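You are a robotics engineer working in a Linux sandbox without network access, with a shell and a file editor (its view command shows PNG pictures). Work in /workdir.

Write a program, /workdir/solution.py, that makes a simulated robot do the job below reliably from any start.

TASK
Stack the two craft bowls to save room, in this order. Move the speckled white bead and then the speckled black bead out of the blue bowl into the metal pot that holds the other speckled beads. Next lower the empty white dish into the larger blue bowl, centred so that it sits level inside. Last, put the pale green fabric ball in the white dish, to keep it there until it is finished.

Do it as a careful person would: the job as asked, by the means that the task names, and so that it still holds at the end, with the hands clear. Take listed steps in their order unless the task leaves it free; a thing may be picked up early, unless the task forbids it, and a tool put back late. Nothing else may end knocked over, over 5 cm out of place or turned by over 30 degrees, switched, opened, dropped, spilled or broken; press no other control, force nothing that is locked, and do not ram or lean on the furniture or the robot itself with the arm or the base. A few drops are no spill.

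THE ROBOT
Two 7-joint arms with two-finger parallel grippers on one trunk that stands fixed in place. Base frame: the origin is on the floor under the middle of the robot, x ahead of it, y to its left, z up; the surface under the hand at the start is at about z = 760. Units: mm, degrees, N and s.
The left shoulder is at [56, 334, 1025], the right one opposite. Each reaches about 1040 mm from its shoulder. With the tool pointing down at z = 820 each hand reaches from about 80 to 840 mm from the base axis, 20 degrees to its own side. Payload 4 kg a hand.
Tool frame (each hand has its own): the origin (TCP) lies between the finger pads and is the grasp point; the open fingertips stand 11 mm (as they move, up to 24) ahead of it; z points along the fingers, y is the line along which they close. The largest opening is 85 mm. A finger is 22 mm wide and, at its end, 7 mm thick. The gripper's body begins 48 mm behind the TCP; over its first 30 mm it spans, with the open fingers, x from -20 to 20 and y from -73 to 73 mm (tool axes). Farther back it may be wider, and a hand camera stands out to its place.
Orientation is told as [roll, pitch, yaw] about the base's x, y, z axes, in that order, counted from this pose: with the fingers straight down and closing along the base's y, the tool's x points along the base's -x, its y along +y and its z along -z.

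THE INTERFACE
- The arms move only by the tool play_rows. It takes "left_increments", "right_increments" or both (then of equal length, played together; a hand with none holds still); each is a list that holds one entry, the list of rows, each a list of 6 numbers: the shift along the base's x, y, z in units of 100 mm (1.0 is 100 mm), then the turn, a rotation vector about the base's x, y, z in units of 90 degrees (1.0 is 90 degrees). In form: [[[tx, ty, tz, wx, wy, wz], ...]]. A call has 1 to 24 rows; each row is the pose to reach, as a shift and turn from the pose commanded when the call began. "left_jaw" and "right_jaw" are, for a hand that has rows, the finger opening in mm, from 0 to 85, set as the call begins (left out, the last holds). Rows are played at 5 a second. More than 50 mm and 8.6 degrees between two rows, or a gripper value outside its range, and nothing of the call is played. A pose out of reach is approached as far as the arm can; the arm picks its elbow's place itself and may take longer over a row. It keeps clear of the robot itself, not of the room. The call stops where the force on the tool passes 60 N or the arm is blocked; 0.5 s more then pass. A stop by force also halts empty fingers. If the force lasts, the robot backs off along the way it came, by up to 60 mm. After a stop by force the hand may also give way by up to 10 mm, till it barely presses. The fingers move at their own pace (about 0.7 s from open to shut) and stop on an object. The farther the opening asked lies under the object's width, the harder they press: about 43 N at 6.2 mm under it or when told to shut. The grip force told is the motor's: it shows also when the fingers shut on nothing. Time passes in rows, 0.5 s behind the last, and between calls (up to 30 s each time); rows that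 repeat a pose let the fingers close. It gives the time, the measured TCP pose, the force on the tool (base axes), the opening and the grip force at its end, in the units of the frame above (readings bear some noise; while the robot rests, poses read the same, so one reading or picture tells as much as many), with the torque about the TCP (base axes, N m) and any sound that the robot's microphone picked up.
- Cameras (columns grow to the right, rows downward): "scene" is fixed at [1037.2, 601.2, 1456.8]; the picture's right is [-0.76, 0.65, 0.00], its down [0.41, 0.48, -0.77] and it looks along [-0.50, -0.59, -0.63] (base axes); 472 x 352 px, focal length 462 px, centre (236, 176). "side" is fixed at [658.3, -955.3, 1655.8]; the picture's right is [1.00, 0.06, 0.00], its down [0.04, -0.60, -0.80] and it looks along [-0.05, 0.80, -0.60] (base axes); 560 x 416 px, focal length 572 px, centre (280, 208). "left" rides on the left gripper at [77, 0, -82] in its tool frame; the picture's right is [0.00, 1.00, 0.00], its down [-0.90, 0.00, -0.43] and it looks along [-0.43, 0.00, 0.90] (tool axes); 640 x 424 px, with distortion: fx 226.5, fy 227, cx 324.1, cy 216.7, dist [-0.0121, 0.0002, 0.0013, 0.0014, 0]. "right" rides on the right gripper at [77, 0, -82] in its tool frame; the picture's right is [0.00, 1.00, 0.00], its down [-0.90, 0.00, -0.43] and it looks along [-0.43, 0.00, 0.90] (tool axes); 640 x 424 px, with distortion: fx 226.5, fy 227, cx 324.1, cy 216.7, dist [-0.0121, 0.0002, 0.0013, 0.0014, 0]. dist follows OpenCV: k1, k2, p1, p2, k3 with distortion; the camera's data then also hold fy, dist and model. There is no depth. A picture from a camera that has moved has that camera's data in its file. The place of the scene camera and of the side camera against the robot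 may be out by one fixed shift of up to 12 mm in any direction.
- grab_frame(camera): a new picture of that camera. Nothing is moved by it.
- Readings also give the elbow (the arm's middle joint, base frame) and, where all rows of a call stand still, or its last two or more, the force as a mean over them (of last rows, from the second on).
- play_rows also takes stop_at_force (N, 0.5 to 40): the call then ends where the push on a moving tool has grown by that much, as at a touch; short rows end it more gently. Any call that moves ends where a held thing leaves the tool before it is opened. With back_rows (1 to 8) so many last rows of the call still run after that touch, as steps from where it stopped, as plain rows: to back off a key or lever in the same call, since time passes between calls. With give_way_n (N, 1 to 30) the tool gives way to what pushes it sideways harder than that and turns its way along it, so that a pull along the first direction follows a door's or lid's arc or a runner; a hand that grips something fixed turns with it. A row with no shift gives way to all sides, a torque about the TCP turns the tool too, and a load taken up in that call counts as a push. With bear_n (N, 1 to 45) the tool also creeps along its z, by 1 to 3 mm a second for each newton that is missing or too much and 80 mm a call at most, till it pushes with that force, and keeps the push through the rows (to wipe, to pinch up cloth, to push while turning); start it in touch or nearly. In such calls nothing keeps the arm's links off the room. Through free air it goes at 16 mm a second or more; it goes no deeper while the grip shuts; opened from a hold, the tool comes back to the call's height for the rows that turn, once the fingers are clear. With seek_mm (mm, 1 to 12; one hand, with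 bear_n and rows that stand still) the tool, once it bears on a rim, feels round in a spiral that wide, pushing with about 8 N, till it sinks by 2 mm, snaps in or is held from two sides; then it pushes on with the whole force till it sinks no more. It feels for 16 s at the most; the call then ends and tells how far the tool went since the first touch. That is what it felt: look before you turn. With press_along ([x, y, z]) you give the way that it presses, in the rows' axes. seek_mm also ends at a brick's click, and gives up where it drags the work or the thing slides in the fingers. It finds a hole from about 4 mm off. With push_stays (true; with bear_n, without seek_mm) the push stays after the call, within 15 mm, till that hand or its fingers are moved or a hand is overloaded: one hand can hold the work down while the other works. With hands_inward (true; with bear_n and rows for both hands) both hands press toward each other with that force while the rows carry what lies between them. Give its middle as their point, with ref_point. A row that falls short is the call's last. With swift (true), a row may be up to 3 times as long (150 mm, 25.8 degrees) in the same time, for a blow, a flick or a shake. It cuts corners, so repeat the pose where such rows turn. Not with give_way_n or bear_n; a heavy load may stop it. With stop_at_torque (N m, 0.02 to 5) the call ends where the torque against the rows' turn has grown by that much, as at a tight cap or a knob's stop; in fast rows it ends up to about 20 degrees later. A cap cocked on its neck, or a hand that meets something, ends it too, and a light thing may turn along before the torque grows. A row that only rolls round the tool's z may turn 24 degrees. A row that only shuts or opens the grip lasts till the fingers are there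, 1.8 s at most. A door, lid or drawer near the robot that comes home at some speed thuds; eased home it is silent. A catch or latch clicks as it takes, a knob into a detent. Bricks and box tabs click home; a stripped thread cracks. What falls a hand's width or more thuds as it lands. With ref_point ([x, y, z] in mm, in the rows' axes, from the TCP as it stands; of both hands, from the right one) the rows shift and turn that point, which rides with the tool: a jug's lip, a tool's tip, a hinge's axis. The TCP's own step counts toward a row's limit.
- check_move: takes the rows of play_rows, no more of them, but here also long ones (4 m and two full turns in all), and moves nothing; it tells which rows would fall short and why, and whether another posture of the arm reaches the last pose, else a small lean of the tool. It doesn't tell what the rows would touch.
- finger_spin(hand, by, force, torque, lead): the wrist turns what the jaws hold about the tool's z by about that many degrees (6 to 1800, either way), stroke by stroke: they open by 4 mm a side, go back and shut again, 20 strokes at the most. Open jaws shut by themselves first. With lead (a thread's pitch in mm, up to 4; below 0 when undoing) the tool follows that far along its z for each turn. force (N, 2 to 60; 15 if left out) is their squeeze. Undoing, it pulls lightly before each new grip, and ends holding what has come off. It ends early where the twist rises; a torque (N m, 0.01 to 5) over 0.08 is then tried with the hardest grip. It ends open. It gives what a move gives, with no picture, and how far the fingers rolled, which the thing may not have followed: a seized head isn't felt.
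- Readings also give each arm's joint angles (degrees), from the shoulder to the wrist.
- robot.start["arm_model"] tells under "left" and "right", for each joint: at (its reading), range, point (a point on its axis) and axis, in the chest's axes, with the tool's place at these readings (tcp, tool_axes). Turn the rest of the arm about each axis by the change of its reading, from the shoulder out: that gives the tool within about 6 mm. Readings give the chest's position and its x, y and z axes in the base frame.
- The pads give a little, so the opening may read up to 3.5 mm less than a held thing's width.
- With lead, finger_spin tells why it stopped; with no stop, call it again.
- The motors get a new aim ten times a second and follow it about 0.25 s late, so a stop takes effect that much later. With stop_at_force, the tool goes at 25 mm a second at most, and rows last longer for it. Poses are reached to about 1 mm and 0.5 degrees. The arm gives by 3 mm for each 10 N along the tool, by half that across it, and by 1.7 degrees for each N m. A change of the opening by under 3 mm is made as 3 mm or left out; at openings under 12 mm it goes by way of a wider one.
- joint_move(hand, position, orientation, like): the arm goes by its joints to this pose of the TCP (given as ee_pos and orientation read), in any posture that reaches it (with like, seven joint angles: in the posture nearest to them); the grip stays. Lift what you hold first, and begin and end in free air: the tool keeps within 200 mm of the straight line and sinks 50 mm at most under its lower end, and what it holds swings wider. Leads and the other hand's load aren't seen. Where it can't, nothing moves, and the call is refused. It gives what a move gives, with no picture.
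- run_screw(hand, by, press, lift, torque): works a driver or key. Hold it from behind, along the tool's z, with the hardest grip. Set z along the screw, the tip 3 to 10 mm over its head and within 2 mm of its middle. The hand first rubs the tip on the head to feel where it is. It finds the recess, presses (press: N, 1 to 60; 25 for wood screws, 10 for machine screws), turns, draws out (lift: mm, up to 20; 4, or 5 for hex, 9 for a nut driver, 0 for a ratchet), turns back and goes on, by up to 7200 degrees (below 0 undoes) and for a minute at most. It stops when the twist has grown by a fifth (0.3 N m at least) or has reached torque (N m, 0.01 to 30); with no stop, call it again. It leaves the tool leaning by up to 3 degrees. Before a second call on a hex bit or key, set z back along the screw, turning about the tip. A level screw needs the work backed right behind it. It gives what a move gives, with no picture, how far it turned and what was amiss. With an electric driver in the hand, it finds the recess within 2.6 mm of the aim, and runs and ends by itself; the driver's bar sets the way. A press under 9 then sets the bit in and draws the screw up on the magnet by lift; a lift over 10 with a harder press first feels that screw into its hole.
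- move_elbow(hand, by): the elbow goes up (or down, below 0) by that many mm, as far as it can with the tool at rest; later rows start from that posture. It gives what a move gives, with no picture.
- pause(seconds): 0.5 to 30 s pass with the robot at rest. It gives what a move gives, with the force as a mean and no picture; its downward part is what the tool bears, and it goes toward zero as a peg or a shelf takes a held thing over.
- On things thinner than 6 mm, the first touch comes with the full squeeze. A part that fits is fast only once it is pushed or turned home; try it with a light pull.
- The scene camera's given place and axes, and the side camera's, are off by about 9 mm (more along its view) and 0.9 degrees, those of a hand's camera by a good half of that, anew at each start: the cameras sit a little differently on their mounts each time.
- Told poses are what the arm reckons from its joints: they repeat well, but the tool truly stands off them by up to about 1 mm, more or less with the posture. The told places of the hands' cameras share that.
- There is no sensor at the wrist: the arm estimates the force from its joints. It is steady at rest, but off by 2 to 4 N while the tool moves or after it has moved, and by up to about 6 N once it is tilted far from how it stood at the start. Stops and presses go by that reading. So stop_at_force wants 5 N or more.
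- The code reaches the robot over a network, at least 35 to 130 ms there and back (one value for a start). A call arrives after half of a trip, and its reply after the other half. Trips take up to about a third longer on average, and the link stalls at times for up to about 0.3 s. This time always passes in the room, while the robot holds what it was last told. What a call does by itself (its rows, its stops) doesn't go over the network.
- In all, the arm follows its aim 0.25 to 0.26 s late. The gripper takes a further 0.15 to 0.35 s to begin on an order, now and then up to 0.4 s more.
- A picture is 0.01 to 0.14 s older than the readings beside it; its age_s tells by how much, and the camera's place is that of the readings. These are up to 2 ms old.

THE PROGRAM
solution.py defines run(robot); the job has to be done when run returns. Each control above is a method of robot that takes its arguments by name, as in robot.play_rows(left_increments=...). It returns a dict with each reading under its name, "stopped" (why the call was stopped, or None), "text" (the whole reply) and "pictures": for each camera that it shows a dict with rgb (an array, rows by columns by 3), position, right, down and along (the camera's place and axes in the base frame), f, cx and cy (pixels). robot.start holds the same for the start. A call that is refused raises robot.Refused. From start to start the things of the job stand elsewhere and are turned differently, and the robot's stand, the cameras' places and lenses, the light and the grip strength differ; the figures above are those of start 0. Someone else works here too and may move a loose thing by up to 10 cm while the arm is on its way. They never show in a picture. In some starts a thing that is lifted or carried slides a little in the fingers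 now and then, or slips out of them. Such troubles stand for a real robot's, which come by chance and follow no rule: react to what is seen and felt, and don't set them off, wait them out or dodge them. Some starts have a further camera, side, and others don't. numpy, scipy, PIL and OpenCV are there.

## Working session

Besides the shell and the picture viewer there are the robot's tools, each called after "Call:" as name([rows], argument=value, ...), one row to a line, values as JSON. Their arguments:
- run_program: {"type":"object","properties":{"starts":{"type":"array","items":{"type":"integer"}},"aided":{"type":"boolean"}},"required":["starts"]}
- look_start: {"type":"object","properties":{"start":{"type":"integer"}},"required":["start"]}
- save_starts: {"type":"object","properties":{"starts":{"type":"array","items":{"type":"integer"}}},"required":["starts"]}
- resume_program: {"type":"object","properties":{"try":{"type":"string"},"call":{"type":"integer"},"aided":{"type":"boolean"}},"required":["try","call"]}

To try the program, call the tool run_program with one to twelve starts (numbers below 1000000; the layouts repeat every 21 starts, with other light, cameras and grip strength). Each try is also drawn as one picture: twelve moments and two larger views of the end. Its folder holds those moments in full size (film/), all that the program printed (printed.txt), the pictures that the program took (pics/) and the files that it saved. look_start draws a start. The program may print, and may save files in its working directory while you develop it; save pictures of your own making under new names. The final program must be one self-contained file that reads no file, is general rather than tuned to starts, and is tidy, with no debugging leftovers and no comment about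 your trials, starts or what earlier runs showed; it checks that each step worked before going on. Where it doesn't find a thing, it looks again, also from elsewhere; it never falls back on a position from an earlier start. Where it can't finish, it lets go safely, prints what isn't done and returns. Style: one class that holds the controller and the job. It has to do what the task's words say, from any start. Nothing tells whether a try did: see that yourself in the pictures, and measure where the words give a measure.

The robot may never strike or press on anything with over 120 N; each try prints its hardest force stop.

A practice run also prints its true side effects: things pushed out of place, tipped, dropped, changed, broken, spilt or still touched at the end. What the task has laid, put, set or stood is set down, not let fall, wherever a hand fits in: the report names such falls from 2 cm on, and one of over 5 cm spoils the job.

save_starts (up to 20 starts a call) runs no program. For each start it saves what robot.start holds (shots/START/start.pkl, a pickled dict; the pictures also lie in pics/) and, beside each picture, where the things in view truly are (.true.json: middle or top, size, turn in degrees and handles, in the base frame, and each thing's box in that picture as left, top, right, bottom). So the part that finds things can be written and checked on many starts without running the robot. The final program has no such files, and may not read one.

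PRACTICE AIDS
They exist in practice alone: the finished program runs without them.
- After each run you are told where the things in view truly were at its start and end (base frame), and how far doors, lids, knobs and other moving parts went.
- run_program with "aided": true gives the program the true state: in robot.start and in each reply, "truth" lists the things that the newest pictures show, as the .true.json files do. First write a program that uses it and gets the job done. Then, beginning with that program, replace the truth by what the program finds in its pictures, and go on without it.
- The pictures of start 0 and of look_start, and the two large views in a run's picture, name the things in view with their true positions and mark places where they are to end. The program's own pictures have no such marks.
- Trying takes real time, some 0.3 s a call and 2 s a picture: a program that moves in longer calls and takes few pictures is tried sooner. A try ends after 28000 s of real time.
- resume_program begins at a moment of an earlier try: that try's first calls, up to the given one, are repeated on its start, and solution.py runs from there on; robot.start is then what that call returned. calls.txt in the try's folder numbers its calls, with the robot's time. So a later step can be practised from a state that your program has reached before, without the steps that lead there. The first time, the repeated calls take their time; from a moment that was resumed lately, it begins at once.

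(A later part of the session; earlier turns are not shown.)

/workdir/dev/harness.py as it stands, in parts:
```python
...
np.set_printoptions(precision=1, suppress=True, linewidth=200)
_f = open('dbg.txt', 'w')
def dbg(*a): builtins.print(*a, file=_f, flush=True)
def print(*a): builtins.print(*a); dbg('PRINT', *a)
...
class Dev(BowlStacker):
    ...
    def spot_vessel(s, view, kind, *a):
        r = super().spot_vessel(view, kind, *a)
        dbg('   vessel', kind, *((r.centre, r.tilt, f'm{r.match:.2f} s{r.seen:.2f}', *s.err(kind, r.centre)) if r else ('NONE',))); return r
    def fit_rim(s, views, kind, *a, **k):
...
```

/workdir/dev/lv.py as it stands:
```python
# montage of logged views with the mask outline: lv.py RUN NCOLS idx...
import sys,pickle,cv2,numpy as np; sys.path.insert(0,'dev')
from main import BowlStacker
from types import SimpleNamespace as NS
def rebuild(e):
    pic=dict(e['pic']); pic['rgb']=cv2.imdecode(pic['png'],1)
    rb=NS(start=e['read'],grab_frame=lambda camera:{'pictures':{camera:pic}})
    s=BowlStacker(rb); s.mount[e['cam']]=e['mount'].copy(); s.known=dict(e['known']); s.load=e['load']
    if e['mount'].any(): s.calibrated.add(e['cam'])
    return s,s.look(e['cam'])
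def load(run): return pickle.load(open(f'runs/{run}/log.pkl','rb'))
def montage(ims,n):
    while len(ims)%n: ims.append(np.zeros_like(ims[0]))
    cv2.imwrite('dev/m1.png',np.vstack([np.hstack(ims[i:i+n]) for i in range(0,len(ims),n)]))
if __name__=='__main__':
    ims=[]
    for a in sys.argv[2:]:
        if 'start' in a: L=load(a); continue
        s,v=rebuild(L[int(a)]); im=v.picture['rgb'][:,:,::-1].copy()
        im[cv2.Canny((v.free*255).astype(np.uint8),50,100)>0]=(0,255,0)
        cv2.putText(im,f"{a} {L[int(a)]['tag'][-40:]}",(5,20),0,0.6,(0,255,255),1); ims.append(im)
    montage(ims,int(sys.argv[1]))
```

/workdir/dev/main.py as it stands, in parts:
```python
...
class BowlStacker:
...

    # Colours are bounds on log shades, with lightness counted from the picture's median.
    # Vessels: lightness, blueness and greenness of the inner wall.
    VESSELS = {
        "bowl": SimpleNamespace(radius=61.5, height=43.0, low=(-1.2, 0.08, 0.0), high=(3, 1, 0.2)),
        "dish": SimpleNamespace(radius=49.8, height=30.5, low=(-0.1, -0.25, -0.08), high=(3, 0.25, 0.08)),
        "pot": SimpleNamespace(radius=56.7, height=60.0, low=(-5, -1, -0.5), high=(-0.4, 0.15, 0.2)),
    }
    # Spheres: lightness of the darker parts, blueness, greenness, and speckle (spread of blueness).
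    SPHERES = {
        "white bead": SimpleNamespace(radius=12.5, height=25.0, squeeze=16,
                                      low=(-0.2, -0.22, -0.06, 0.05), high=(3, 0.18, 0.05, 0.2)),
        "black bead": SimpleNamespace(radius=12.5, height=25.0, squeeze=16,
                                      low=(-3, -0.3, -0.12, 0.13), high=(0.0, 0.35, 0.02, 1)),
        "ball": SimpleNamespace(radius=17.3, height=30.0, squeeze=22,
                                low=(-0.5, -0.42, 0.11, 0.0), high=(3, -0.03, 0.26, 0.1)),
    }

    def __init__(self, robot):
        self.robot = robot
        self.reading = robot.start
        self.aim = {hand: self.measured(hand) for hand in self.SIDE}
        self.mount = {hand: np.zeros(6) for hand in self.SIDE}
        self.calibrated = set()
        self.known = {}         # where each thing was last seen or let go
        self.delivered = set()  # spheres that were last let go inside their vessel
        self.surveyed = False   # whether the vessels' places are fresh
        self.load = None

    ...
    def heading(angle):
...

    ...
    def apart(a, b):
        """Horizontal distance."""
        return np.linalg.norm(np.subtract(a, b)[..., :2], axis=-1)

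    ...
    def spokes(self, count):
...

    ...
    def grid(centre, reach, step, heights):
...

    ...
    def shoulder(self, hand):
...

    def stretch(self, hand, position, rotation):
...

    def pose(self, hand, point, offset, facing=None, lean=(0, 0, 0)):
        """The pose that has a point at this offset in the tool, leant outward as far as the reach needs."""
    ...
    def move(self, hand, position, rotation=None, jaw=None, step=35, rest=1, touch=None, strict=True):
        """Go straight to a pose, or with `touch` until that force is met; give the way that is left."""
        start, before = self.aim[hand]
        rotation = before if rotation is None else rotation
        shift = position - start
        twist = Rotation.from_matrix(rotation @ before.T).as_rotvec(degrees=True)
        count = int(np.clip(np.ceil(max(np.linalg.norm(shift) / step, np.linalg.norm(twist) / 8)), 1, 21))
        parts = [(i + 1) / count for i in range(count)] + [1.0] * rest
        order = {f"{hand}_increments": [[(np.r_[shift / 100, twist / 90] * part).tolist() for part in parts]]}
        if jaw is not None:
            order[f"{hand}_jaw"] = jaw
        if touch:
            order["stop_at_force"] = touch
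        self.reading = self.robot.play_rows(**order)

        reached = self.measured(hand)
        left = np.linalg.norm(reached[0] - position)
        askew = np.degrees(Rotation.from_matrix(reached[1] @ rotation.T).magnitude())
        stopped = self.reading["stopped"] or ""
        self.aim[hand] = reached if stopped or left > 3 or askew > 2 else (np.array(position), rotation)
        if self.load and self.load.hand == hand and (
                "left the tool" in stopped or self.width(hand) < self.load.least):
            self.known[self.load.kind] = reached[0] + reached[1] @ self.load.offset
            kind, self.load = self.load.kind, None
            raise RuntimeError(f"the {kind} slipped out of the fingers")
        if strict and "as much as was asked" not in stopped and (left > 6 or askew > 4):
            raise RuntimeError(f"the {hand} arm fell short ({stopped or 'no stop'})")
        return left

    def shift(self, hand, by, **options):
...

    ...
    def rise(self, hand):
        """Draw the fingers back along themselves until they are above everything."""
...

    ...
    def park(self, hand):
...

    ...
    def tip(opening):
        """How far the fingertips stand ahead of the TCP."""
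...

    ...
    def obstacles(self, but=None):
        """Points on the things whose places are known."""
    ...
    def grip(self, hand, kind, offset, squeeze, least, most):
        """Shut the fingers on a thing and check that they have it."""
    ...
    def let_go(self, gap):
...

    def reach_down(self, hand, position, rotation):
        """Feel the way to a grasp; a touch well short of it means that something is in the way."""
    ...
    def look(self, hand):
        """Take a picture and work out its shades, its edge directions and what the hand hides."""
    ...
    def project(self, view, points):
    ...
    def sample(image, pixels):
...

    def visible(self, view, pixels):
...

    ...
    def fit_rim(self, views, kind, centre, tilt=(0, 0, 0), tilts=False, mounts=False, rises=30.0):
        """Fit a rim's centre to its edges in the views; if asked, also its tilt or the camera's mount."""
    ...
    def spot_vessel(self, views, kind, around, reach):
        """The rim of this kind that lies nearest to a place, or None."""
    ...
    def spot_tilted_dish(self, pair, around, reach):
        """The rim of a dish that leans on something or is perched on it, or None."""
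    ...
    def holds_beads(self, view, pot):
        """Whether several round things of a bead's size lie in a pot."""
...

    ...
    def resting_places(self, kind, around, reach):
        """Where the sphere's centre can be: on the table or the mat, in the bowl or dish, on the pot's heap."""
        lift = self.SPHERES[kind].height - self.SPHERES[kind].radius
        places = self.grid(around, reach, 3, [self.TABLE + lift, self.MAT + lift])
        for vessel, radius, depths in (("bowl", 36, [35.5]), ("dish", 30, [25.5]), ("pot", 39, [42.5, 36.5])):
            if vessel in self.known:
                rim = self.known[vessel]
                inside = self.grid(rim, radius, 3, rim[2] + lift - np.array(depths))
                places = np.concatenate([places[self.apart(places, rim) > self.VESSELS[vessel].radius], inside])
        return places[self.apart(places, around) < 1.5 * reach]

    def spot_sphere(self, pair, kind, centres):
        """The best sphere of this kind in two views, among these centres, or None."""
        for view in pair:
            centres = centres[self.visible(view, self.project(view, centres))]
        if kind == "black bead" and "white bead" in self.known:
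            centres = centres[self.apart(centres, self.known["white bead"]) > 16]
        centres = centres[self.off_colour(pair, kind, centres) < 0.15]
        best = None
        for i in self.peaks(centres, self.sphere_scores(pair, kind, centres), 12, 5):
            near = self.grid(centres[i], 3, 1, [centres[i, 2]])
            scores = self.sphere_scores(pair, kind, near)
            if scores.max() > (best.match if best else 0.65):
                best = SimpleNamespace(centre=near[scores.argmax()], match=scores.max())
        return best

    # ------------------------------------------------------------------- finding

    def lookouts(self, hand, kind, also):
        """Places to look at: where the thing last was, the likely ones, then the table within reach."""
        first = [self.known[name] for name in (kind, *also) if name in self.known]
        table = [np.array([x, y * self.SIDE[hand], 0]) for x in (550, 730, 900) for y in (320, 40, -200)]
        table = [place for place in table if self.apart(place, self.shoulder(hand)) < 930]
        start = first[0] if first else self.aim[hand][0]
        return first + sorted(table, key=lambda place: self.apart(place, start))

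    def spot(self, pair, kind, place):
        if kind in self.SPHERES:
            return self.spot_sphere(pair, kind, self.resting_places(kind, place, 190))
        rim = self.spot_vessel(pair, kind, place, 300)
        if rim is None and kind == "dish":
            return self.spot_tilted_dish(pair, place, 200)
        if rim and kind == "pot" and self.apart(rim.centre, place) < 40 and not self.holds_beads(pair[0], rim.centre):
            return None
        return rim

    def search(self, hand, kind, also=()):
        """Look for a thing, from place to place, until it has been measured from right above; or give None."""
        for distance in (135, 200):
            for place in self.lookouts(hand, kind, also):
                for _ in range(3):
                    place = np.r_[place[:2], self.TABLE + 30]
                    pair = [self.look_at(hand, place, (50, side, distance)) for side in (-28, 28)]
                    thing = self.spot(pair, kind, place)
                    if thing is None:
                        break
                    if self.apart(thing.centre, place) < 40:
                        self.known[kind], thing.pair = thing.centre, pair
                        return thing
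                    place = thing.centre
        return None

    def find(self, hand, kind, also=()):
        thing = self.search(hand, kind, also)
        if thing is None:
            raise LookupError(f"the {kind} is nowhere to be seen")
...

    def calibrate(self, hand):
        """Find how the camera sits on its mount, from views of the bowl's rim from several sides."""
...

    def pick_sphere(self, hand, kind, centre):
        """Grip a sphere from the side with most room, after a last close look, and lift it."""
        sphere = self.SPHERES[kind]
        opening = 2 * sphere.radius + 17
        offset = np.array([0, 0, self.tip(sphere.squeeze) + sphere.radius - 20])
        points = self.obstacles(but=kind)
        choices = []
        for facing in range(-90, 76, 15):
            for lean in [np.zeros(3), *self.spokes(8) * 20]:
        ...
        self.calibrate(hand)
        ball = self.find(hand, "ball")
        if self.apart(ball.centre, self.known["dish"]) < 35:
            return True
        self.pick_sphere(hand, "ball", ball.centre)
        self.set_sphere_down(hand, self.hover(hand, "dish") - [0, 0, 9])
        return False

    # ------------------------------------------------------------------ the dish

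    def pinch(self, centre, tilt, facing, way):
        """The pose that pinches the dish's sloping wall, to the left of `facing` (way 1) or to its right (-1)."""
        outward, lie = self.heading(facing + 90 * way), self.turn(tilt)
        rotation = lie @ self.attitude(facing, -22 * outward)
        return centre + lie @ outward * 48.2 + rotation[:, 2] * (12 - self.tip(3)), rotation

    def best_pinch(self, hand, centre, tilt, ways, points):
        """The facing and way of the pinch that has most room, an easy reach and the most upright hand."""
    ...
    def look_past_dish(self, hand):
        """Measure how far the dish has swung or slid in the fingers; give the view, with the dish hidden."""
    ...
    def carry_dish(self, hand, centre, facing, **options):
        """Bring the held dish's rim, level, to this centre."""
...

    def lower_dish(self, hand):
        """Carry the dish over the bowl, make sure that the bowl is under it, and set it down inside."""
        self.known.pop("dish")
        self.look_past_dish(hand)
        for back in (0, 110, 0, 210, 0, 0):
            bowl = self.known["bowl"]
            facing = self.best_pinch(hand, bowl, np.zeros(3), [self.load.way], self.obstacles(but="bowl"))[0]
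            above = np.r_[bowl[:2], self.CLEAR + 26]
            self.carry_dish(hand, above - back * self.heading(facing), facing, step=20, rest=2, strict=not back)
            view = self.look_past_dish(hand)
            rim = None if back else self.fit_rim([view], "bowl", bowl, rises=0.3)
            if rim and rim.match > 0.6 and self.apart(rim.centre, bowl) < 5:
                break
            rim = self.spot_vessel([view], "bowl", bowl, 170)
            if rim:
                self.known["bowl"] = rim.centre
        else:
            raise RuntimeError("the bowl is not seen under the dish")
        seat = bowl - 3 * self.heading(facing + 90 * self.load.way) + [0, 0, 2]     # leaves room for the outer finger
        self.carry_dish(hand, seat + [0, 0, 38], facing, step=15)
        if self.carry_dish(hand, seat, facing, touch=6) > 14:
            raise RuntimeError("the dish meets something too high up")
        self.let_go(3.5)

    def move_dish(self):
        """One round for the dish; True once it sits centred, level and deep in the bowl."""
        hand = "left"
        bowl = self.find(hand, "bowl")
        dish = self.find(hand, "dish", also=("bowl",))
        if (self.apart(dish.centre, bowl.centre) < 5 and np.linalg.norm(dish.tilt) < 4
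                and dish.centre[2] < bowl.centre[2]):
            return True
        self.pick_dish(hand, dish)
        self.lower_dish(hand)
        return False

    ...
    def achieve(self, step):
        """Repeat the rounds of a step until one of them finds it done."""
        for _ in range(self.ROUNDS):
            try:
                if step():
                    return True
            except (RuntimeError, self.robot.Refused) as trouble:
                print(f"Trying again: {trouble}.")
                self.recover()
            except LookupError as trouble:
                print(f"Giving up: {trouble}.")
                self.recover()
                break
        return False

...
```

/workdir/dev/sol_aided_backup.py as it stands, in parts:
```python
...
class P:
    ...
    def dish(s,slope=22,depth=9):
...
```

View /workdir/dev/m1.png

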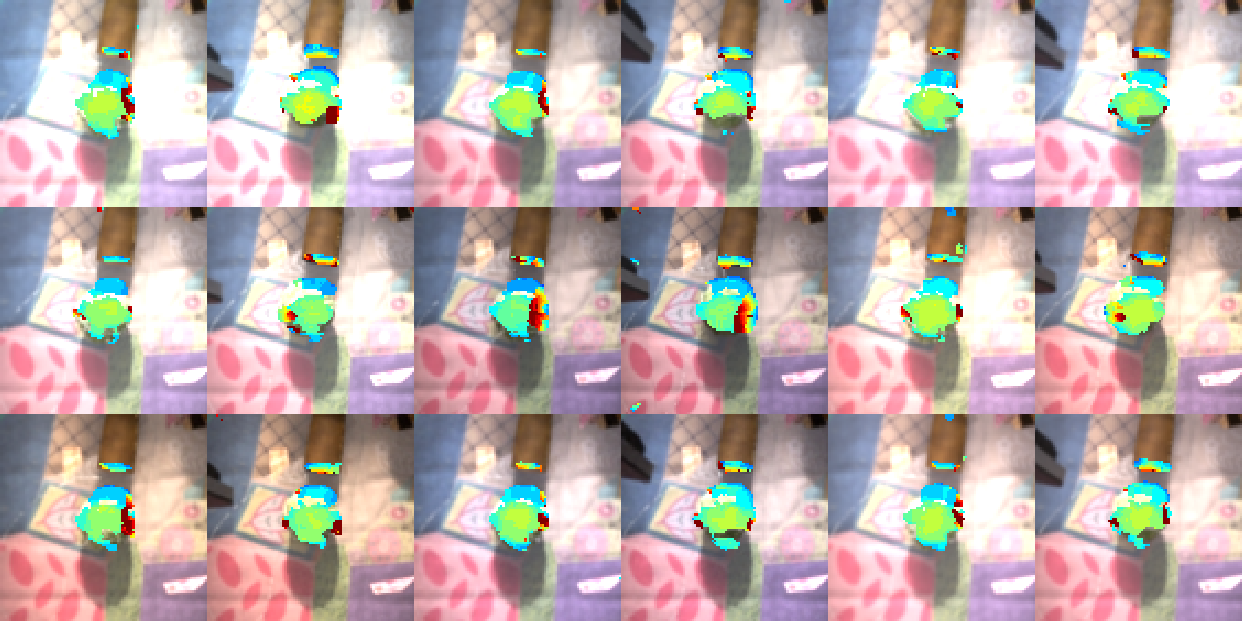

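```bash
cd /workdir && python3 - <<'E'
import re
p='dev/main.py'; s=open(p).read()
def rep(a,b,n=1):
    global s
    assert s.count(a)==n,(s.count(a),a)
    s=s.replace(a,b)
def between(a,b,new):
    global s
    i=s.index(a); j=s.index(b,i); s=s[:i]+new+s[j:]

rep('''    # Spheres: lightness of the darker parts, blueness, greenness, and speckle (spread of blueness).
''','''    # Spheres: lightness of the darker parts, blueness, greenness, and speckle (spread of blueness).
    # At rest the centre is `lift` above the ground; the fingertips grip `past` beyond the centre.
''')
rep('"white bead": SimpleNamespace(radius=12.5, height=25.0, squeeze=16,','"white bead": SimpleNamespace(radius=12.5, lift=12.5, past=7.5, squeeze=16,')
rep('"black bead": SimpleNamespace(radius=12.5, height=25.0, squeeze=16,','"black bead": SimpleNamespace(radius=12.5, lift=12.5, past=7.5, squeeze=16,')
rep('"ball": SimpleNamespace(radius=17.3, height=30.0, squeeze=22,','"ball": SimpleNamespace(radius=17.3, lift=12.7, past=4.5, squeeze=22,')
rep('''        self.surveyed = False   # whether the vessels' places are fresh
''','''        self.fell_from = {}     # the height at which a thing last slipped out of the fingers
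''')
rep('''            self.known[self.load.kind] = reached[0] + reached[1] @ self.load.offset
            kind, self.load = self.load.kind, None
''','''            kind = self.load.kind
            self.known[kind] = reached[0] + reached[1] @ self.load.offset
            self.fell_from[kind], self.load = self.known[kind][2], None
''')
rep('''        lift = self.SPHERES[kind].height - self.SPHERES[kind].radius
''','''        lift = self.SPHERES[kind].lift
''')
rep('''            near = self.grid(centres[i], 3, 1, [centres[i, 2]])
''','''            near = self.grid(centres[i], 3, 1, np.unique(centres[self.apart(centres, centres[i]) < 7, 2]))
''')
rep('''    # ------------------------------------------------------------------- finding
''','''    def clutter(self, pair, around):
        """Points on whatever stands up from the table or the mat, found where two views agree on it."""
        heights = self.TABLE + np.arange(-6, 76, 3)
        points = self.grid(around, 72, 1.5, heights).reshape(97, 97, -1, 3)
        first, second = (self.project(view, points) for view in pair)
        change = self.sample(pair[0].log, first) - self.sample(pair[1].log, second)
        cost = cv2.blur(((change - np.median(change, (0, 1, 2))) ** 2).sum(-1), (5, 5))
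        seen = (self.visible(pair[0], first) & self.visible(pair[1], second)).all(-1)
        raised = seen & (cost[..., heights < self.MAT + 4].min(-1) > 4 * cost.min(-1) + 0.01)
        return points[raised, cost.argmin(-1)[raised]]

    # ------------------------------------------------------------------- finding
''')
between('    def lookouts(','    def search(','''    def lookouts(self, hand, kind, also):
        """Places to look at: where the thing last was, the likely ones, then the table within reach."""
        places = [self.known[name] for name in (kind, *also) if name in self.known]
        for rows in ((320, 40), (-200,)):
            table = [np.array([x, y * self.SIDE[hand], 0]) for x in (550, 730, 900) for y in rows]
            table = [place for place in table if self.apart(place, self.shoulder(hand)) < 930]
            start = places[0] if places else np.array([550, 0, 0])
            places += sorted(table, key=lambda place: self.apart(place, start))
        return places

    def note_vessels(self, pair, place):
        """Bring the places of the vessels in view up to date; forget one that has gone from under the hand."""
        for kind in self.VESSELS:
            last = self.known.get(kind)
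            if kind != "pot":
                rim = self.spot_vessel(pair, kind, place, 200)
            elif last is not None and self.apart(last, place) < 300:
                rim = self.spot_vessel(pair, kind, last, 110)   # one farther off would be the other pot
            else:
                continue
            if rim:
                self.known[kind] = rim.centre
            elif last is not None and self.apart(last, place) < 70:
                del self.known[kind]

    def spot(self, pair, kind, place):
        if kind in self.SPHERES:
            self.note_vessels(pair, place)
            return self.spot_sphere(pair, kind, self.resting_places(kind, place, 190))
        rim = self.spot_vessel(pair, kind, place, 300)
        if rim is None and kind == "dish":
            return self.spot_tilted_dish(pair, place, 200)
        if rim and kind == "pot" and self.apart(rim.centre, place) < 40:
            return rim if self.holds_beads(pair[0], rim.centre) else None
        return rim

''')
between('    def pick_sphere(','    # ------------------------------------------------------------------ the dish','''    def surroundings(self, kind, thing):
        """Points that the fingers must keep off round a sphere: known things, clutter and the ground."""
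        sphere = self.SPHERES[kind]
        clutter = self.clutter(thing.pair, thing.centre)
        clutter = clutter[self.apart(clutter, thing.centre) > sphere.radius + 10]
        for name, vessel in self.VESSELS.items():
            if name in self.known:
                clutter = clutter[self.apart(clutter, self.known[name]) > vessel.radius + 5]
        ground = self.grid(thing.centre, 40, 4, [thing.centre[2] - sphere.lift])
        return np.concatenate([self.obstacles(but=kind), clutter + [0, 0, 3], ground])

    def best_grasp(self, hand, centre, offset, opening, points):
        """The attitude for gripping a sphere that has most room and the most upright hand."""
        def merit(choice):
            position, rotation = self.pose(hand, centre, offset, *choice)
            slant = np.degrees(np.arccos(-rotation[2, 2]))
            room = min(self.room(position, rotation, opening, points), 5)
            cramped = self.stretch(hand, position, rotation) < self.STRETCH[0]
            uneven = abs(rotation[2, 1])    # one fingertip lower than the other
            return room - 0.2 * slant - 4 * uneven - 0.005 * abs(choice[0]) - 99 * cramped

        leans = [np.zeros(3), *self.spokes(8) * 10, *self.spokes(8) * 20]
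        choices = [(facing * self.SIDE[hand], lean) for facing in range(-90, 76, 15) for lean in leans]
        return self.pose(hand, centre, offset, *max(choices, key=merit))[1]

    def pick_sphere(self, hand, kind, thing):
        """Grip a sphere, after a last close look, and lift it."""
        sphere, centre = self.SPHERES[kind], thing.centre
        opening = 2 * sphere.radius + 13
        offset = np.array([0, 0, self.tip(sphere.squeeze) - sphere.past])
        rotation = self.best_grasp(hand, centre, offset, opening, self.surroundings(kind, thing))
        pair = []
        for side in (35, 0):
            stand = offset + [18, side, 70 / -rotation[2, 2]]
            self.move(hand, centre - rotation @ stand, rotation, jaw=opening, rest=2, strict=False)
            pair.append(self.look(hand))
        again = self.spot_sphere(pair, kind, self.resting_places(kind, centre, 6))
        if again is None:
            raise RuntimeError(f"the {kind} is no longer where it was")

        self.reach_down(hand, again.centre - rotation @ offset, rotation)
        self.grip(hand, kind, offset, sphere.squeeze, sphere.squeeze + 1.2, 2 * sphere.radius + 2)
        self.delivered.discard(kind)
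        self.shift(hand, [0, 0, self.CLEAR + sphere.radius - centre[2]], step=15)

    def under_hand(self, hand, vessel):
        """Whether the vessel is seen where it was believed to be; notes where it is seen."""
        believed = self.known[vessel]
        rim = self.spot_vessel([self.look(hand)], vessel, believed, 20)
        if rim:
            self.known[vessel] = np.r_[rim.centre[:2], believed[2]]     # one view tells height poorly
        return rim is not None and self.apart(rim.centre, believed) < 10

    def bead_spot(self, hand):
        """A place on the heap in the pot with room for the fingers, away from a bead put there before."""
        pot, rotation = self.known["pot"], self.aim[hand][1]
        rim = pot + self.spokes(72) * self.VESSELS["pot"].radius
        others = [self.known[kind] for kind in self.delivered]

        def merit(spot):
            room = self.room(spot - rotation @ self.load.offset, rotation, 38, rim)
            return min(room, 6) + min([28, *(self.apart(spot, bead) for bead in others)]) + 0.05 * room

        return max(pot + self.spokes(16) * 16 - [0, 0, 19], key=merit)

    def put_sphere(self, hand, vessel):
        """Carry the held sphere over a vessel, lower it, and let go once the rim is seen round it."""
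        kind, offset = self.load.kind, self.load.offset
        for attempt in range(4):
            if attempt or vessel not in self.known:
                self.find(hand, vessel)
            above = np.r_[self.known[vessel][:2], self.CLEAR + self.SPHERES[kind].radius]
            self.move(hand, *self.pose(hand, above, offset), step=25, rest=2)
            if not self.under_hand(hand, vessel):
                continue
            spot = self.bead_spot(hand) if vessel == "pot" else self.known[vessel] - [0, 0, 11]
            position = spot - self.aim[hand][1] @ offset
            self.move(hand, position + [0, 0, 45], step=15, rest=0)
            if self.move(hand, position, touch=6) < 16 and self.under_hand(hand, vessel):
                self.delivered.add(kind)
                self.let_go(16)
                return
            self.rise(hand)
        raise RuntimeError(f"the {kind} cannot be lowered into the {vessel}")

    def rests_in(self, kind, thing, vessel):
        """Whether a sphere lies in a vessel and has not fallen there; one that fell is to be set down anew."""
        fall = self.fell_from.pop(kind, 0) - thing.centre[2]
        return (vessel in self.known and fall < 45
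                and self.apart(thing.centre, self.known[vessel]) < self.VESSELS[vessel].radius - 10)

    def move_bead(self, kind):
        """One round for a bead; True once it lies in the pot."""
        hand = "left"
        self.calibrate(hand)
        if "pot" not in self.known:
            self.find(hand, "pot")
        bead = self.search(hand, kind, also=("bowl", "pot"))
        if bead is None:
            if kind in self.delivered:
                return True     # let go inside the pot and seen nowhere else: it lies deep in the heap
            raise LookupError(f"the {kind} is nowhere to be seen")
        if self.rests_in(kind, bead, "pot"):
            self.delivered.add(kind)
            return True
        if kind == "white bead":
            neighbour = self.spot_sphere(bead.pair, "black bead", self.resting_places(kind, bead.centre, 45))
            if neighbour:
                self.known["black bead"] = neighbour.centre
        self.pick_sphere(hand, kind, bead)
        self.put_sphere(hand, "pot")
        return False

    def move_ball(self):
        """One round for the ball; True once it lies in the dish."""
        hand = "right"
        self.park("left")
        self.calibrate(hand)
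        ball = self.find(hand, "ball")
        if self.rests_in("ball", ball, "dish"):
            return True
        self.pick_sphere(hand, "ball", ball)
        self.put_sphere(hand, "dish")
        return False

''')
between('    def lower_dish(','    def move_dish(','''    def bowl_is_at(self, view, place, leeway):
        rim = self.fit_rim([view], "bowl", place, rises=0.3)
        return rim is not None and rim.match > 0.6 and self.apart(rim.centre, place) < leeway

    def lower_dish(self, hand):
        """Carry the dish over the bowl, lower it, and let go once the bowl's rim is seen round it."""
        self.known.pop("dish")
        self.look_past_dish(hand)
        for back in (0, 110, 0, 210, 0, 0):     # standing back shows a bowl that the dish hides
            bowl = self.known["bowl"]
            facing = self.best_pinch(hand, bowl, np.zeros(3), [self.load.way], self.obstacles(but="bowl"))[0]
            above = np.r_[bowl[:2], self.CLEAR + 26]
            self.carry_dish(hand, above - back * self.heading(facing), facing, step=20, rest=2, strict=not back)
            view = self.look_past_dish(hand)
            if back or not self.bowl_is_at(view, bowl, 5):
                rim = self.spot_vessel([view], "bowl", bowl, 170)
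                self.known["bowl"] = rim.centre if rim else bowl
                continue
            seat = bowl - 3 * self.heading(facing + 90 * self.load.way) + [0, 0, 6]     # room for the outer finger
            self.carry_dish(hand, seat + [0, 0, 34], facing, step=15)
            if self.carry_dish(hand, seat, facing, touch=6) < 10 and self.bowl_is_at(self.look_past_dish(hand), bowl, 9):
                self.let_go(3.5)
                return
            self.carry_dish(hand, above, facing, step=15)
        raise RuntimeError("the dish cannot be lowered into the bowl")

''')
rep('''        self.surveyed = False
''','')
open(p,'w').write(s)
E
cat > dev/t12.py <<'E'
# ball grasp choice and true gap to the thimble
import sys,glob,numpy as np,time; sys.path.insert(0,'dev')
from lv import *
np.set_printoptions(precision=1,suppress=True,linewidth=200)
for run in sorted(glob.glob('runs/01[02]_*')):
    run=run[5:]; L=load(run)
    for i,e in enumerate(L[:-1]):
        if e['tag']=='move_ball/pick_sphere' and L[i+1]['tag']==e['tag']:
            s,a=rebuild(L[i-2]); s,b=rebuild(L[i-1]); s2,_=rebuild(L[i]); c=s2.known['ball']
            t=time.time(); th=s.spot([a,b],'ball',c); th.pair=[a,b]; t1=time.time()-t
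            off=np.array([0,0,s.tip(22)-4.5]); pts=s.surroundings('ball',th)
            R=s.best_grasp('right',th.centre,off,47.6,pts); P=th.centre-R@off
            T=[t for t in L[i-1]['truth']+e['truth'] if 'thimble' in t['name']][0]
            u,v=s.heading(T['yaw']),s.heading(T['yaw']+90)
            tp=np.array([np.array(T['centre'])+u*l+v*12.5*np.cos(a)+[0,0,6*np.sin(a)] for l in np.arange(-23,23,2) for a in np.linspace(0,np.pi,15)])
            g=s.grid(c,40,2,[766.])
            s,a=rebuild(L[i]); s,b=rebuild(L[i+1]); ag=s.spot_sphere([a,b],'ball',s.resting_places('ball',th.centre,6))
            print(run,th.centre,ag.centre,'facing',round(np.degrees(np.arctan2(R[1,0],R[0,0]))),R[:,2]*100,'room %.1f thimble %.1f floor %.1f'%(s.room(P,R,47.6,pts),s.room(P,R,47.6,tp),s.room(P,R,47.6,g)),'%.1f %.1f'%(t1,time.time()-t))
E
python3 dev/t12.py
```

```text
010_start10 [ 857.  -219.   778.7] [ 856.  -220.   778.7] facing -30 [ 37.2 -22.  -90.2] room 4.9 thimble 7.0 floor 4.9 1.3 1.6
010_start11 [ 856.  -220.   778.7] [ 856.  -220.   778.7] facing -15 [ 37.  -11.7 -92.2] room 4.6 thimble 3.8 floor 5.0 1.3 1.6
010_start3 [ 856.  -220.   778.7] [ 856.  -220.   778.7] facing -15 [ 35.7  -8.7 -93. ] room 5.5 thimble 2.8 floor 5.3 1.2 1.5
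012_start100 [ 804.  -268.   778.7] [ 804.  -268.   778.7] facing -30 [ 17.4   0.  -98.5] room 6.0 thimble 3.4 floor 5.7 1.2 1.4
012_start15 [ 905.  -269.   778.7] [ 905.  -269.   778.7] facing -15 [ 46.7 -13.1 -87.5] room 4.5 thimble 4.6 floor 4.3 1.3 1.6
012_start16 [ 806.  -268.   778.7] [ 806.  -268.   778.7] facing -30 [ 17.4   0.  -98.5] room 5.4 thimble 2.7 floor 5.7 1.2 1.4
012_start17 [ 855.  -270.   778.7] [ 855.  -269.   778.7] facing -30 [ 33.6 -19.4 -92.2] room 5.3 thimble 6.7 floor 5.3 1.2 1.5
012_start19 [ 856.  -220.   778.7] [ 856.  -220.   778.7] facing -15 [ 35.7  -8.7 -93. ] room 5.1 thimble 2.8 floor 5.3 1.3 1.5
012_start20 [ 855.  -219.   778.7] [ 856.  -220.   778.7] facing -31 [ 33.8 -12.2 -93.3] room 4.6 thimble 4.7 floor 4.1 1.3 1.5
```

```bash
cd /workdir && python3 - <<'E'
p='dev/harness.py'; s=open(p).read()
s=s.replace("_f = open('dbg.txt', 'w')","import os\n_f = open('dbg.txt', 'w'); _f.write(os.getcwd()+' '+str(__file__ if '__file__' in globals() else '')+'\\n')")
s=s.replace("""        dbg('   vessel', kind, *(""","""        if r or traceback.extract_stack()[-2].name != 'note_vessels': dbg('   vessel', kind, *(""")
open(p,'w').write(s)
E
cat dev/main.py dev/harness.py > solution.py
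cat > dev/sum.py <<'E'
# margins of the looks in runs: sum.py PREFIX
import sys,glob,re,collections
for f in sorted(glob.glob(f'runs/{sys.argv[1]}*/dbg.txt')):
    tag=''; d=collections.defaultdict(list); pr=[]
    for l in open(f):
        if l[0]=='#': tag=l.split()[-1].split('/'); tag=tag[0][5:]+'/'+tag[-1]
        if l.startswith('PRINT'): pr.append(l[6:].strip().replace('Trying again: ',''))
        if 'under_hand' in tag and 'vessel' in l or 'look_past' in tag and (' fit' in l or 'ring' in l):
            m=re.findall(r' [ms](\d\.\d\d)',l); d[tag[:4]+':'+l.split()[0][:4]].append('/'.join(x.lstrip('0') for x in m) or 'NONE')
    print(f.split('/')[1],*[f"{k} {' '.join(v)} |" for k,v in d.items()],pr[:-1] if pr and 'is done' in pr[-1] else pr)
E
```

```text
(no output)
```

Call:
run_program(starts=[36,22,23,24,25], aided=true)

```text
start 36: the program ran to its end; ended at 511 s after 333 calls; force stops 0; side effects: none; picture: runs/013_start36/film.png
truly, at the start (base frame, mm): finished fabric bead middle [620.0, -32.0, 780.0], turned -90.0 degrees; pot of finished beads middle [781.0, 264.0, 790.0], turned 100.0 degrees; finished fabric bead middle [620.0, -68.0, 780.0], turned -90.0 degrees; sorting dish middle [542.0, 169.0, 776.0], turned -20.0 degrees; scrap bowl middle [620.0, -50.0, 782.0], turned -90.0 degrees; fabric ball middle [905.0, -270.0, 781.0], turned -90.0 degrees
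truly, at the end (base frame, mm): finished fabric bead middle [794.0, 265.0, 797.0], turned -2.0 degrees; pot of finished beads middle [781.0, 264.0, 790.0], turned 100.0 degrees; finished fabric bead middle [766.0, 256.0, 795.0], turned -175.0 degrees; sorting dish middle [521.0, 230.0, 776.0], turned -31.0 degrees; scrap bowl middle [618.0, -37.0, 782.0], turned -83.0 degrees; fabric ball middle [905.0, -270.0, 781.0], turned -90.0 degrees
truly, parts that move: bail of the pot of finished beads turns from 0 (shut) to 165 (open) degrees: -0 at the start, -0 to -0 on the way, -0 at the end; craft scale tare button slides from 0 (shut) to 2 (open) mm: -0 at the start, -0 to -0 on the way, -0 at the end
Trying again: the dish cannot be lowered into the bowl.
Trying again: the dish slipped out of the fingers.
Trying again: the dish cannot be lowered into the bowl.
Trying again: the dish cannot be lowered into the bowl.
Trying again: the dish slipped out of the fingers.
Trying again: the dish slipped out of the fingers.
Trying again: the dish cannot be lowered into the bowl.
Not done: the dish into the bowl; the ball into the dish.

start 22: the program ran to its end; ended at 421 s after 283 calls; force stops 0; side effects: none; picture: runs/013_start22/film.png
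truly, at the start (base frame, mm): finished fabric bead middle [520.0, 68.0, 780.0], turned -90.0 degrees; pot of finished beads middle [676.0, 374.0, 790.0], turned -176.0 degrees; finished fabric bead middle [520.0, 32.0, 780.0], turned -90.0 degrees; sorting dish middle [483.0, 406.0, 776.0], turned 100.0 degrees; scrap bowl middle [520.0, 50.0, 782.0], turned -90.0 degrees; fabric ball middle [805.0, -170.0, 781.0], turned -90.0 degrees; bail of the pot of finished beads middle [626.0, 371.0, 822.0], turned to -0.0 degrees (shut 0.0, open 165.0); finished fabric bead middle [653.0, 391.0, 777.0], turned 84.0 degrees; finished fabric bead middle [650.0, 363.0, 777.0], turned 84.0 degrees; finished fabric bead middle [679.0, 402.0, 777.0], turned 84.0 degrees; finished fabric bead middle [676.0, 374.0, 777.0], turned 84.0 degrees; finished fabric bead middle [673.0, 346.0, 777.0], turned 84.0 degrees; finished fabric bead middle [702.0, 385.0, 777.0], turned 84.0 degrees; finished fabric bead middle [699.0, 357.0, 777.0], turned 84.0 degrees; craft scale tare button middle [824.0, 480.0, 779.0], slid to -0.0 (shut 0.0, open 2.0)
truly, at the end (base frame, mm): finished fabric bead middle [693.0, 372.0, 795.0], turned -2.0 degrees; pot of finished beads middle [676.0, 374.0, 790.0], turned -176.0 degrees; finished fabric bead middle [659.0, 376.0, 795.0], turned -163.0 degrees; sorting dish middle [520.0, 60.0, 783.0], turned 106.0 degrees; scrap bowl middle [521.0, 61.0, 782.0], turned -78.0 degrees; fabric ball middle [520.0, 57.0, 789.0], turned -11.0 degrees; bail of the pot of finished beads middle [626.0, 371.0, 822.0], turned to -0.0 degrees (shut 0.0, open 165.0); finished fabric bead middle [650.0, 362.0, 777.0], turned 83.0 degrees; finished fabric bead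 middle [654.0, 391.0, 777.0], turned 84.0 degrees; finished fabric bead middle [673.0, 346.0, 777.0], turned 84.0 degrees; finished fabric bead middle [676.0, 374.0, 777.0], turned 84.0 degrees; finished fabric bead middle [679.0, 402.0, 777.0], turned 84.0 degrees; finished fabric bead middle [699.0, 357.0, 777.0], turned 84.0 degrees; finished fabric bead middle [702.0, 386.0, 777.0], turned 84.0 degrees
truly, parts that move: bail of the pot of finished beads turns from 0 (shut) to 165 (open) degrees: -0 at the start, -0 to -0 on the way, -0 at the end; craft scale tare button slides from 0 (shut) to 2 (open) mm: -0 at the start, -0 to -0 on the way, -0 at the end; bail of the small aluminium pot turns from 0 (shut) to 165 (open) degrees: -0 at the start, -0 to -0 on the way, -0 at the end
Trying again: the dish cannot be lowered into the bowl.
Trying again: the dish cannot be lowered into the bowl.
Trying again: the dish slipped out of the fingers.
The job is done.

start 23: the program ran to its end; ended at 483 s after 347 calls; force stops 0; side effects: none; picture: runs/013_start23/film.png
truly, at the start (base frame, mm): finished fabric bead middle [570.0, 18.0, 780.0], turned -90.0 degrees; pot of finished beads middle [898.0, 193.0, 790.0], turned 155.0 degrees; finished fabric bead middle [570.0, -18.0, 780.0], turned -90.0 degrees; sorting dish middle [553.0, 171.0, 776.0], turned 172.0 degrees; scrap bowl middle [570.0, 0.0, 782.0], turned -90.0 degrees; fabric ball middle [855.0, -220.0, 781.0], turned -90.0 degrees; bail of the pot of finished beads middle [852.0, 214.0, 822.0], turned to -0.0 degrees (shut 0.0, open 165.0)
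truly, at the end (base frame, mm): finished fabric bead middle [912.0, 187.0, 796.0], turned 2.0 degrees; pot of finished beads middle [898.0, 193.0, 790.0], turned 155.0 degrees; finished fabric bead middle [883.0, 186.0, 796.0], turned 179.0 degrees; sorting dish middle [446.0, 31.0, 776.0], turned 149.0 degrees; scrap bowl middle [567.0, 26.0, 782.0], turned -83.0 degrees; fabric ball middle [855.0, -220.0, 781.0], turned -90.0 degrees
truly, parts that move: bail of the pot of finished beads turns from 0 (shut) to 165 (open) degrees: -0 at the start, -0 to -0 on the way, -0 at the end; craft scale tare button slides from 0 (shut) to 2 (open) mm: -0 at the start, -0 to -0 on the way, -0 at the end
Trying again: the dish cannot be lowered into the bowl.
Trying again: the fingers missed the dish.
Trying again: the dish slipped out of the fingers.
Trying again: the dish slipped out of the fingers.
Trying again: the dish cannot be lowered into the bowl.
Trying again: the dish cannot be lowered into the bowl.
Trying again: the dish cannot be lowered into the bowl.
Not done: the dish into the bowl; the ball into the dish.

start 24: the program ran to its end; ended at 581 s after 403 calls; force stops 0; side effects: none; picture: runs/013_start24/film.png
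truly, at the start (base frame, mm): finished fabric bead middle [570.0, 18.0, 780.0], turned -90.0 degrees; pot of finished beads middle [840.0, 260.0, 790.0], turned -170.0 degrees; finished fabric bead middle [570.0, -18.0, 780.0], turned -90.0 degrees; sorting dish middle [500.0, 156.0, 776.0], turned -141.0 degrees; scrap bowl middle [570.0, 0.0, 782.0], turned -90.0 degrees; fabric ball middle [855.0, -219.0, 781.0], turned -90.0 degrees
truly, at the end (base frame, mm): finished fabric bead middle [856.0, 261.0, 795.0], turned 3.0 degrees; pot of finished beads middle [840.0, 260.0, 790.0], turned -170.0 degrees; finished fabric bead middle [823.0, 260.0, 795.0], turned -6.0 degrees; sorting dish middle [569.0, 133.0, 776.0], turned -142.0 degrees; scrap bowl middle [561.0, 22.0, 782.0], turned -82.0 degrees; fabric ball middle [855.0, -219.0, 781.0], turned -90.0 degrees
truly, parts that move: bail of the pot of finished beads turns from 0 (shut) to 165 (open) degrees: -0 at the start, -0 to -0 on the way, -0 at the end; craft scale tare button slides from 0 (shut) to 2 (open) mm: -0 at the start, -0 to -0 on the way, -0 at the end
Trying again: the fingers missed the dish.
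Trying again: the dish cannot be lowered into the bowl.
Trying again: the dish cannot be lowered into the bowl.
Trying again: the dish cannot be lowered into the bowl.
Trying again: the dish cannot be lowered into the bowl.
Trying again: the dish cannot be lowered into the bowl.
Trying again: the dish cannot be lowered into the bowl.
Not done: the dish into the bowl; the ball into the dish.

start 25: the program ran to its end; ended at 475 s after 335 calls; force stops 0; side effects: none; picture: runs/013_start25/film.png
truly, at the start (base frame, mm): finished fabric bead middle [570.0, -32.0, 780.0], turned -90.0 degrees; pot of finished beads middle [718.0, 348.0, 790.0], turned 167.0 degrees; finished fabric bead middle [570.0, -68.0, 780.0], turned -90.0 degrees; sorting dish middle [740.0, 151.0, 776.0], turned 2.0 degrees; scrap bowl middle [570.0, -50.0, 782.0], turned -90.0 degrees; fabric ball middle [855.0, -270.0, 781.0], turned -90.0 degrees; bail of the pot of finished beads middle [669.0, 360.0, 822.0], turned to -0.0 degrees (shut 0.0, open 165.0); finished fabric bead middle [690.0, 345.0, 777.0], turned 67.0 degrees; finished fabric bead middle [707.0, 322.0, 777.0], turned 67.0 degrees; finished fabric bead middle [701.0, 371.0, 777.0], turned 67.0 degrees; finished fabric bead middle [718.0, 348.0, 777.0], turned 67.0 degrees; finished fabric bead middle [735.0, 325.0, 777.0], turned 67.0 degrees; finished fabric bead middle [730.0, 374.0, 777.0], turned 67.0 degrees; finished fabric bead middle [747.0, 351.0, 777.0], turned 67.0 degrees
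truly, at the end (base frame, mm): finished fabric bead middle [733.0, 342.0, 795.0], turned -165.0 degrees; pot of finished beads middle [718.0, 348.0, 790.0], turned 167.0 degrees; finished fabric bead middle [703.0, 346.0, 797.0], turned -165.0 degrees; sorting dish middle [614.0, 103.0, 776.0], turned -6.0 degrees; scrap bowl middle [569.0, -41.0, 782.0], turned -87.0 degrees; fabric ball middle [855.0, -270.0, 781.0], turned -90.0 degrees; bail of the pot of finished beads middle [669.0, 360.0, 822.0], turned to -0.0 degrees (shut 0.0, open 165.0); finished fabric bead middle [690.0, 345.0, 777.0], turned 67.0 degrees; finished fabric bead middle [701.0, 371.0, 777.0], turned 67.0 degrees; finished fabric bead middle [707.0, 322.0, 777.0], turned 67.0 degrees; finished fabric bead middle [718.0, 348.0, 777.0], turned 67.0 degrees
truly, parts that move: bail of the pot of finished beads turns from 0 (shut) to 165 (open) degrees: -0 at the start, -0 to -0 on the way, -0 at the end; craft scale tare button slides from 0 (shut) to 2 (open) mm: -0 at the start, -0 to -0 on the way, -0 at the end
Trying again: the dish slipped out of the fingers.
Trying again: the dish cannot be lowered into the bowl.
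While setting down: the dish slipped out of the fingers.
Trying again: the dish slipped out of the fingers.
Trying again: the fingers missed the dish.
Trying again: the dish cannot be lowered into the bowl.
Trying again: the dish cannot be lowered into the bowl.
While setting down: the dish slipped out of the fingers.
Trying again: the dish cannot be lowered into the bowl.
Not done: the dish into the bowl; the ball into the dish.
```

```bash
cd /workdir; head -1 runs/013_start22/dbg.txt; python3 dev/sum.py 013 | cut -c1-420; sed -n '/lower_dish/,/PRINT/p' runs/013_start22/dbg.txt | head -24 | cut -c1-130
```

```text
/workdir/runs/013_start22 solution.py
013_start22 bead:vess 1.00/.80 1.00/.40 1.00/.80 1.00/.59 | dish:ring .56 .55 .81 .69 .57 .83 .69 .59 .76 .56 .77 .57 .60 .76 .68 .64 .86 .67 .63 .82 .67 .82 .59 .58 .78 .72 .58 .85 .73 | dish:fit .92/.50 NONE .94/.53 NONE .92/.53 NONE .97/.53 NONE .94/.53 NONE .94/.53 NONE 1.00/.53 NONE .95/.55 NONE .94/.52 NONE .97/.52 NONE | ball:vess .75/.80 .88/.57 | ['the dish cannot be lowered into the bowl.', 'the dish cannot
013_start23 bead:vess 1.00/.64 1.00/.47 1.00/.63 1.00/.64 | dish:ring .75 .57 .83 .65 .60 .83 .74 .61 .83 .62 .59 .57 .85 .61 .71 .53 .78 .66 .54 .89 .61 .54 .76 .56 .77 .67 .55 .81 .62 .54 .92 .76 .57 .62 .83 .65 .54 .94 .65 .62 .90 .64 .60 .88 .58 .77 | dish:fit 1.00/.51 NONE 1.00/.50 NONE 1.00/.51 NONE 1.00/.52 1.00/.50 NONE 1.00/.49 NONE 1.00/.49 NONE 1.00/.52 NONE .98/.53 NONE 1.00/.50 NONE 1.00/.52 NONE .98/.53
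013_start24 bead:vess 1.00/.66 1.00/.43 1.00/.66 1.00/.62 | dish:ring .70 .68 .78 .70 .62 .80 .69 .65 .86 .63 .81 .71 .66 .80 .72 .62 .79 .68 .64 .80 .65 .81 .69 .64 .85 .65 .65 .78 .67 .64 .77 .66 .78 .72 .70 .79 .68 .66 .80 .70 .65 .81 .67 .79 .74 .66 .81 .68 .62 .80 .68 .65 .77 .66 .78 .66 .69 .79 .71 .64 .75 .71 .65 .77 .67 .85 | dish:fit .92/.53 NONE .84/.52 NONE .79/.55 NONE .87/.53 NONE .87/.53 NONE .82/.50 NO
013_start25 bead:vess 1.00/.81 1.00/.40 1.00/.80 1.00/.59 | dish:ring .75 .68 .47 .69 .53 .53 .82 .73 .51 .74 .50 .71 .64 .54 .70 .56 .56 .67 .71 .54 .62 .50 .67 .61 .49 .74 .54 .52 .87 .77 .53 .66 .55 .71 .67 .48 .66 .57 .50 .58 .68 .51 .87 .63 .71 | dish:fit 1.00/.49 NONE 1.00/.50 NONE 1.00/.53 NONE .98/.53 NONE 1.00/.52 NONE .98/.53 NONE .97/.52 NONE .98/.53 NONE 1.00/.50 NONE 1.00/.50 NONE 1.00/.53 NONE 1.00/.52 
013_start36 bead:vess 1.00/.78 1.00/.43 1.00/.78 1.00/.61 | dish:ring .76 .64 .87 .73 .71 .78 .72 .70 .77 .72 .85 .74 .60 .77 .68 .61 .77 .72 .71 .85 .65 .81 .77 .62 .74 .69 .61 .80 .69 .60 .74 .61 .77 .69 .61 .79 .68 .62 .84 .73 .70 .78 .70 .74 | dish:fit .93/.50 NONE .95/.52 NONE .91/.54 NONE 1.00/.54 NONE .92/.51 NONE .87/.52 NONE .94/.53 NONE .89/.51 NONE .93/.50 NONE .93/.50 NONE .92/.51 NONE .93/.51 NONE .88/.5
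#41 159.0 move_dish/lower_dish/look_past_dish
      T sorting dish ([483.0, 406.0, 856.0], 0)
   ring [483.5 403.9 870.7] [-1.1  1.2  0. ] m0.56 err [ 0.5 -2.1 -0.8]
   163.8 mv left [501.9  98.4 884.6] to [501.8  98.3 885.1] w4.8 g37.4 F[-1.3, -0.4, 0.1] j[ 20  28   3 106 -29  37 -16] 
#42 163.8 move_dish/lower_dish/look_past_dish
      T sorting dish ([520.0, 51.0, 856.0], 2)
   ring [520.   49.6 873.2] [ 2.5 -1.1  0. ] m0.55 err [-0.  -1.4  1.7]
   fit bowl [520.2  49.  804.3] [0. 0. 0.] m0.92 s0.50 err [ 0.2 -1.   0.8] 
   165.4 mv left [503.2  94.4 854.2] to [503.1  94.7 854.4] w4.8 g37.4 F[-0.9, -0.3, -1.4] j[ 16  32  -2 107 -34  33  -9] 
   167.6 mv left [503.   94.5 820.6] to [503.1  94.7 820.4] w4.8 g37.6 F[-0.3, -0.7, -1.5] j[ 15  36  -2 109 -38  28  -4] 
#43 167.6 move_dish/lower_dish/look_past_dish
      T sorting dish ([521.0, 46.0, 793.0], 1)
      T scrap bowl ([520.0, 51.0, 782.0], 1)
   ring [521.4  44.3 808.2] [-1.9 -0.7  0. ] m0.81 err [ 0.4 -1.7 -0.3]
   fit bowl NONE 
   169.6 mv left [502.2  97.7 885.3] to [501.9  98.3 885.1] w4.8 g37.7 F[-1.9, -1.1, -0.9] j[ 20  29   4 104 -30  40 -15] 
   171.8 mv left [398.2  60.7 884.7] to [398.5  60.7 885.1] w4.8 g37.0 F[-0.6, -0.6, -0.9] j[ 30  21   2 119 -32  30 -22] 
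#44 171.8 move_dish/lower_dish/look_past_dish
      T sorting dish ([416.0, 13.0, 855.0], 1)
      T scrap bowl ([520.0, 51.0, 782.0], 0)
   ring [416.1  11.1 871.3] [ 1.2  2.4 -0. ] m0.69 err [ 0.1 -1.9  0.8]
   vessel bowl [519.5  48.4 802. ] [0. 0. 0.] m0.97 s0.62 err [-0.5 -2.6 -1.5]
   174.3 mv left [501.5  98.3 882.1] to [501.4  98.2 883. ] w4.8 g36.8 F[-1.5, -0.3, -0.2] j[ 18  29   2 107 -33  36 -11] 
#45 174.3 move_dish/lower_dish/look_past_dish
```

```bash
cd /workdir && for s in 22 23 25 36; do echo == $s; grep -B3 "PRINT.*slipped" runs/013_start$s/dbg.txt | grep " mv " | sed 's/j\[.*\]//' | cut -c1-125; done
```

```text
== 22
   338.5 mv left [499.1 107.  889. ] to [499.4 106.5 889.7] w0.0 g32.4 F[-0.9, 1.1, -1.5]  stopped in row 13 (left hand): the
== 23
   254.2 mv left [510.1  44.6 882.9] to [547.5  60.2 881.8] w0.0 g34.5 F[-1.3, 1.0, -0.8]  stopped in row 4 (left hand): the 
   275.5 mv left [440.7  48.5 801.9] to [441.1  48.4 801.8] w5.6 g41.4 F[0.0, 0.2, 2.6]  
   276.4 mv left [440.7  49.2 814. ] to [441.1  48.4 813.8] w5.6 g41.7 F[-1.6, 1.1, 0.0]  
   278.0 mv left [440.6  48.4 882. ] to [441.1  48.4 882.4] w0.0 g34.2 F[-1.7, -0.7, 0.2]  stopped in row 6 (left hand): the 
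== 25
   154.7 mv left [634.8 103.1 883.8] to [551.9   0.2 883. ] w0.0 g33.9 F[1.3, 0.2, -1.7]  stopped in row 7 (left hand): the h
   217.5 mv left [551.    1.8 890.1] to [550.9   1.9 890.8] w4.8 g39.8 F[1.3, -0.7, -4.0]  
   220.2 mv left [638.1 181.5 883.1] to [637.6 181.5 884. ] w0.0 g32.4 F[0.3, -0.7, -1.1]  stopped in row 11 (left hand): the
   237.2 mv left [638.2 175.5 805. ] to [638.3 175.7 804.3] w6.0 g41.9 F[1.1, -1.1, -1.7]  
   238.2 mv left [637.5 175.9 816. ] to [638.3 175.7 816.3] w6.0 g42.3 F[1.1, -1.3, -3.6]  
   239.7 mv left [638.3 175.5 884.9] to [638.3 175.7 884.7] w0.0 g34.7 F[0.1, -1.6, -2.0]  stopped in row 6 (left hand): the 
   394.7 mv left [548.6  10.6 887.7] to [548.9   9.9 887.9] w4.3 g39.7 F[1.6, -1.4, -4.9]  
   397.4 mv left [585.9 214.4 884.1] to [590.5 237.7 884.4] w0.0 g34.6 F[1.7, -1.1, -2.8]  stopped in row 11 (left hand): the
== 36
   229.3 mv left [525.8 216.4 802.5] to [525.6 216.6 802.5] w5.6 g35.6 F[0.4, 0.6, 1.2]  
   230.3 mv left [525.7 215.8 815. ] to [525.6 216.6 814.5] w5.6 g35.6 F[1.1, 0.8, -2.6]  
   231.7 mv left [525.5 216.9 873.6] to [525.6 216.6 883.5] w0.0 g26.6 F[0.2, -0.2, -1.4]  stopped in row 5 (left hand): the 
   402.7 mv left [522.1 231.6 802.8] to [522.4 231.2 802.3] w4.4 g34.4 F[0.5, 0.9, 2.0]  
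   403.8 mv left [522.5 231.6 814.8] to [522.4 231.2 814.3] w4.4 g34.2 F[-1.1, 0.1, -1.8]  
   405.1 mv left [521.8 231.9 872.1] to [522.4 231.2 883.3] w0.0 g28.7 F[-0.4, 0.0, -0.9]  stopped in row 5 (left hand): the 
   423.5 mv left [519.5 240.1 801.7] to [519.5 240.2 802.1] w4.8 g34.1 F[0.9, 1.1, 2.6]  
   424.6 mv left [519.5 240.5 813.8] to [519.5 240.2 814.1] w4.8 g33.9 F[0.5, -0.5, -2.6]  
   426.3 mv left [519.3 240.  883.2] to [519.5 240.2 883. ] w0.0 g29.3 F[0.3, 0.5, -1.5]  stopped in row 7 (left hand): the h
```

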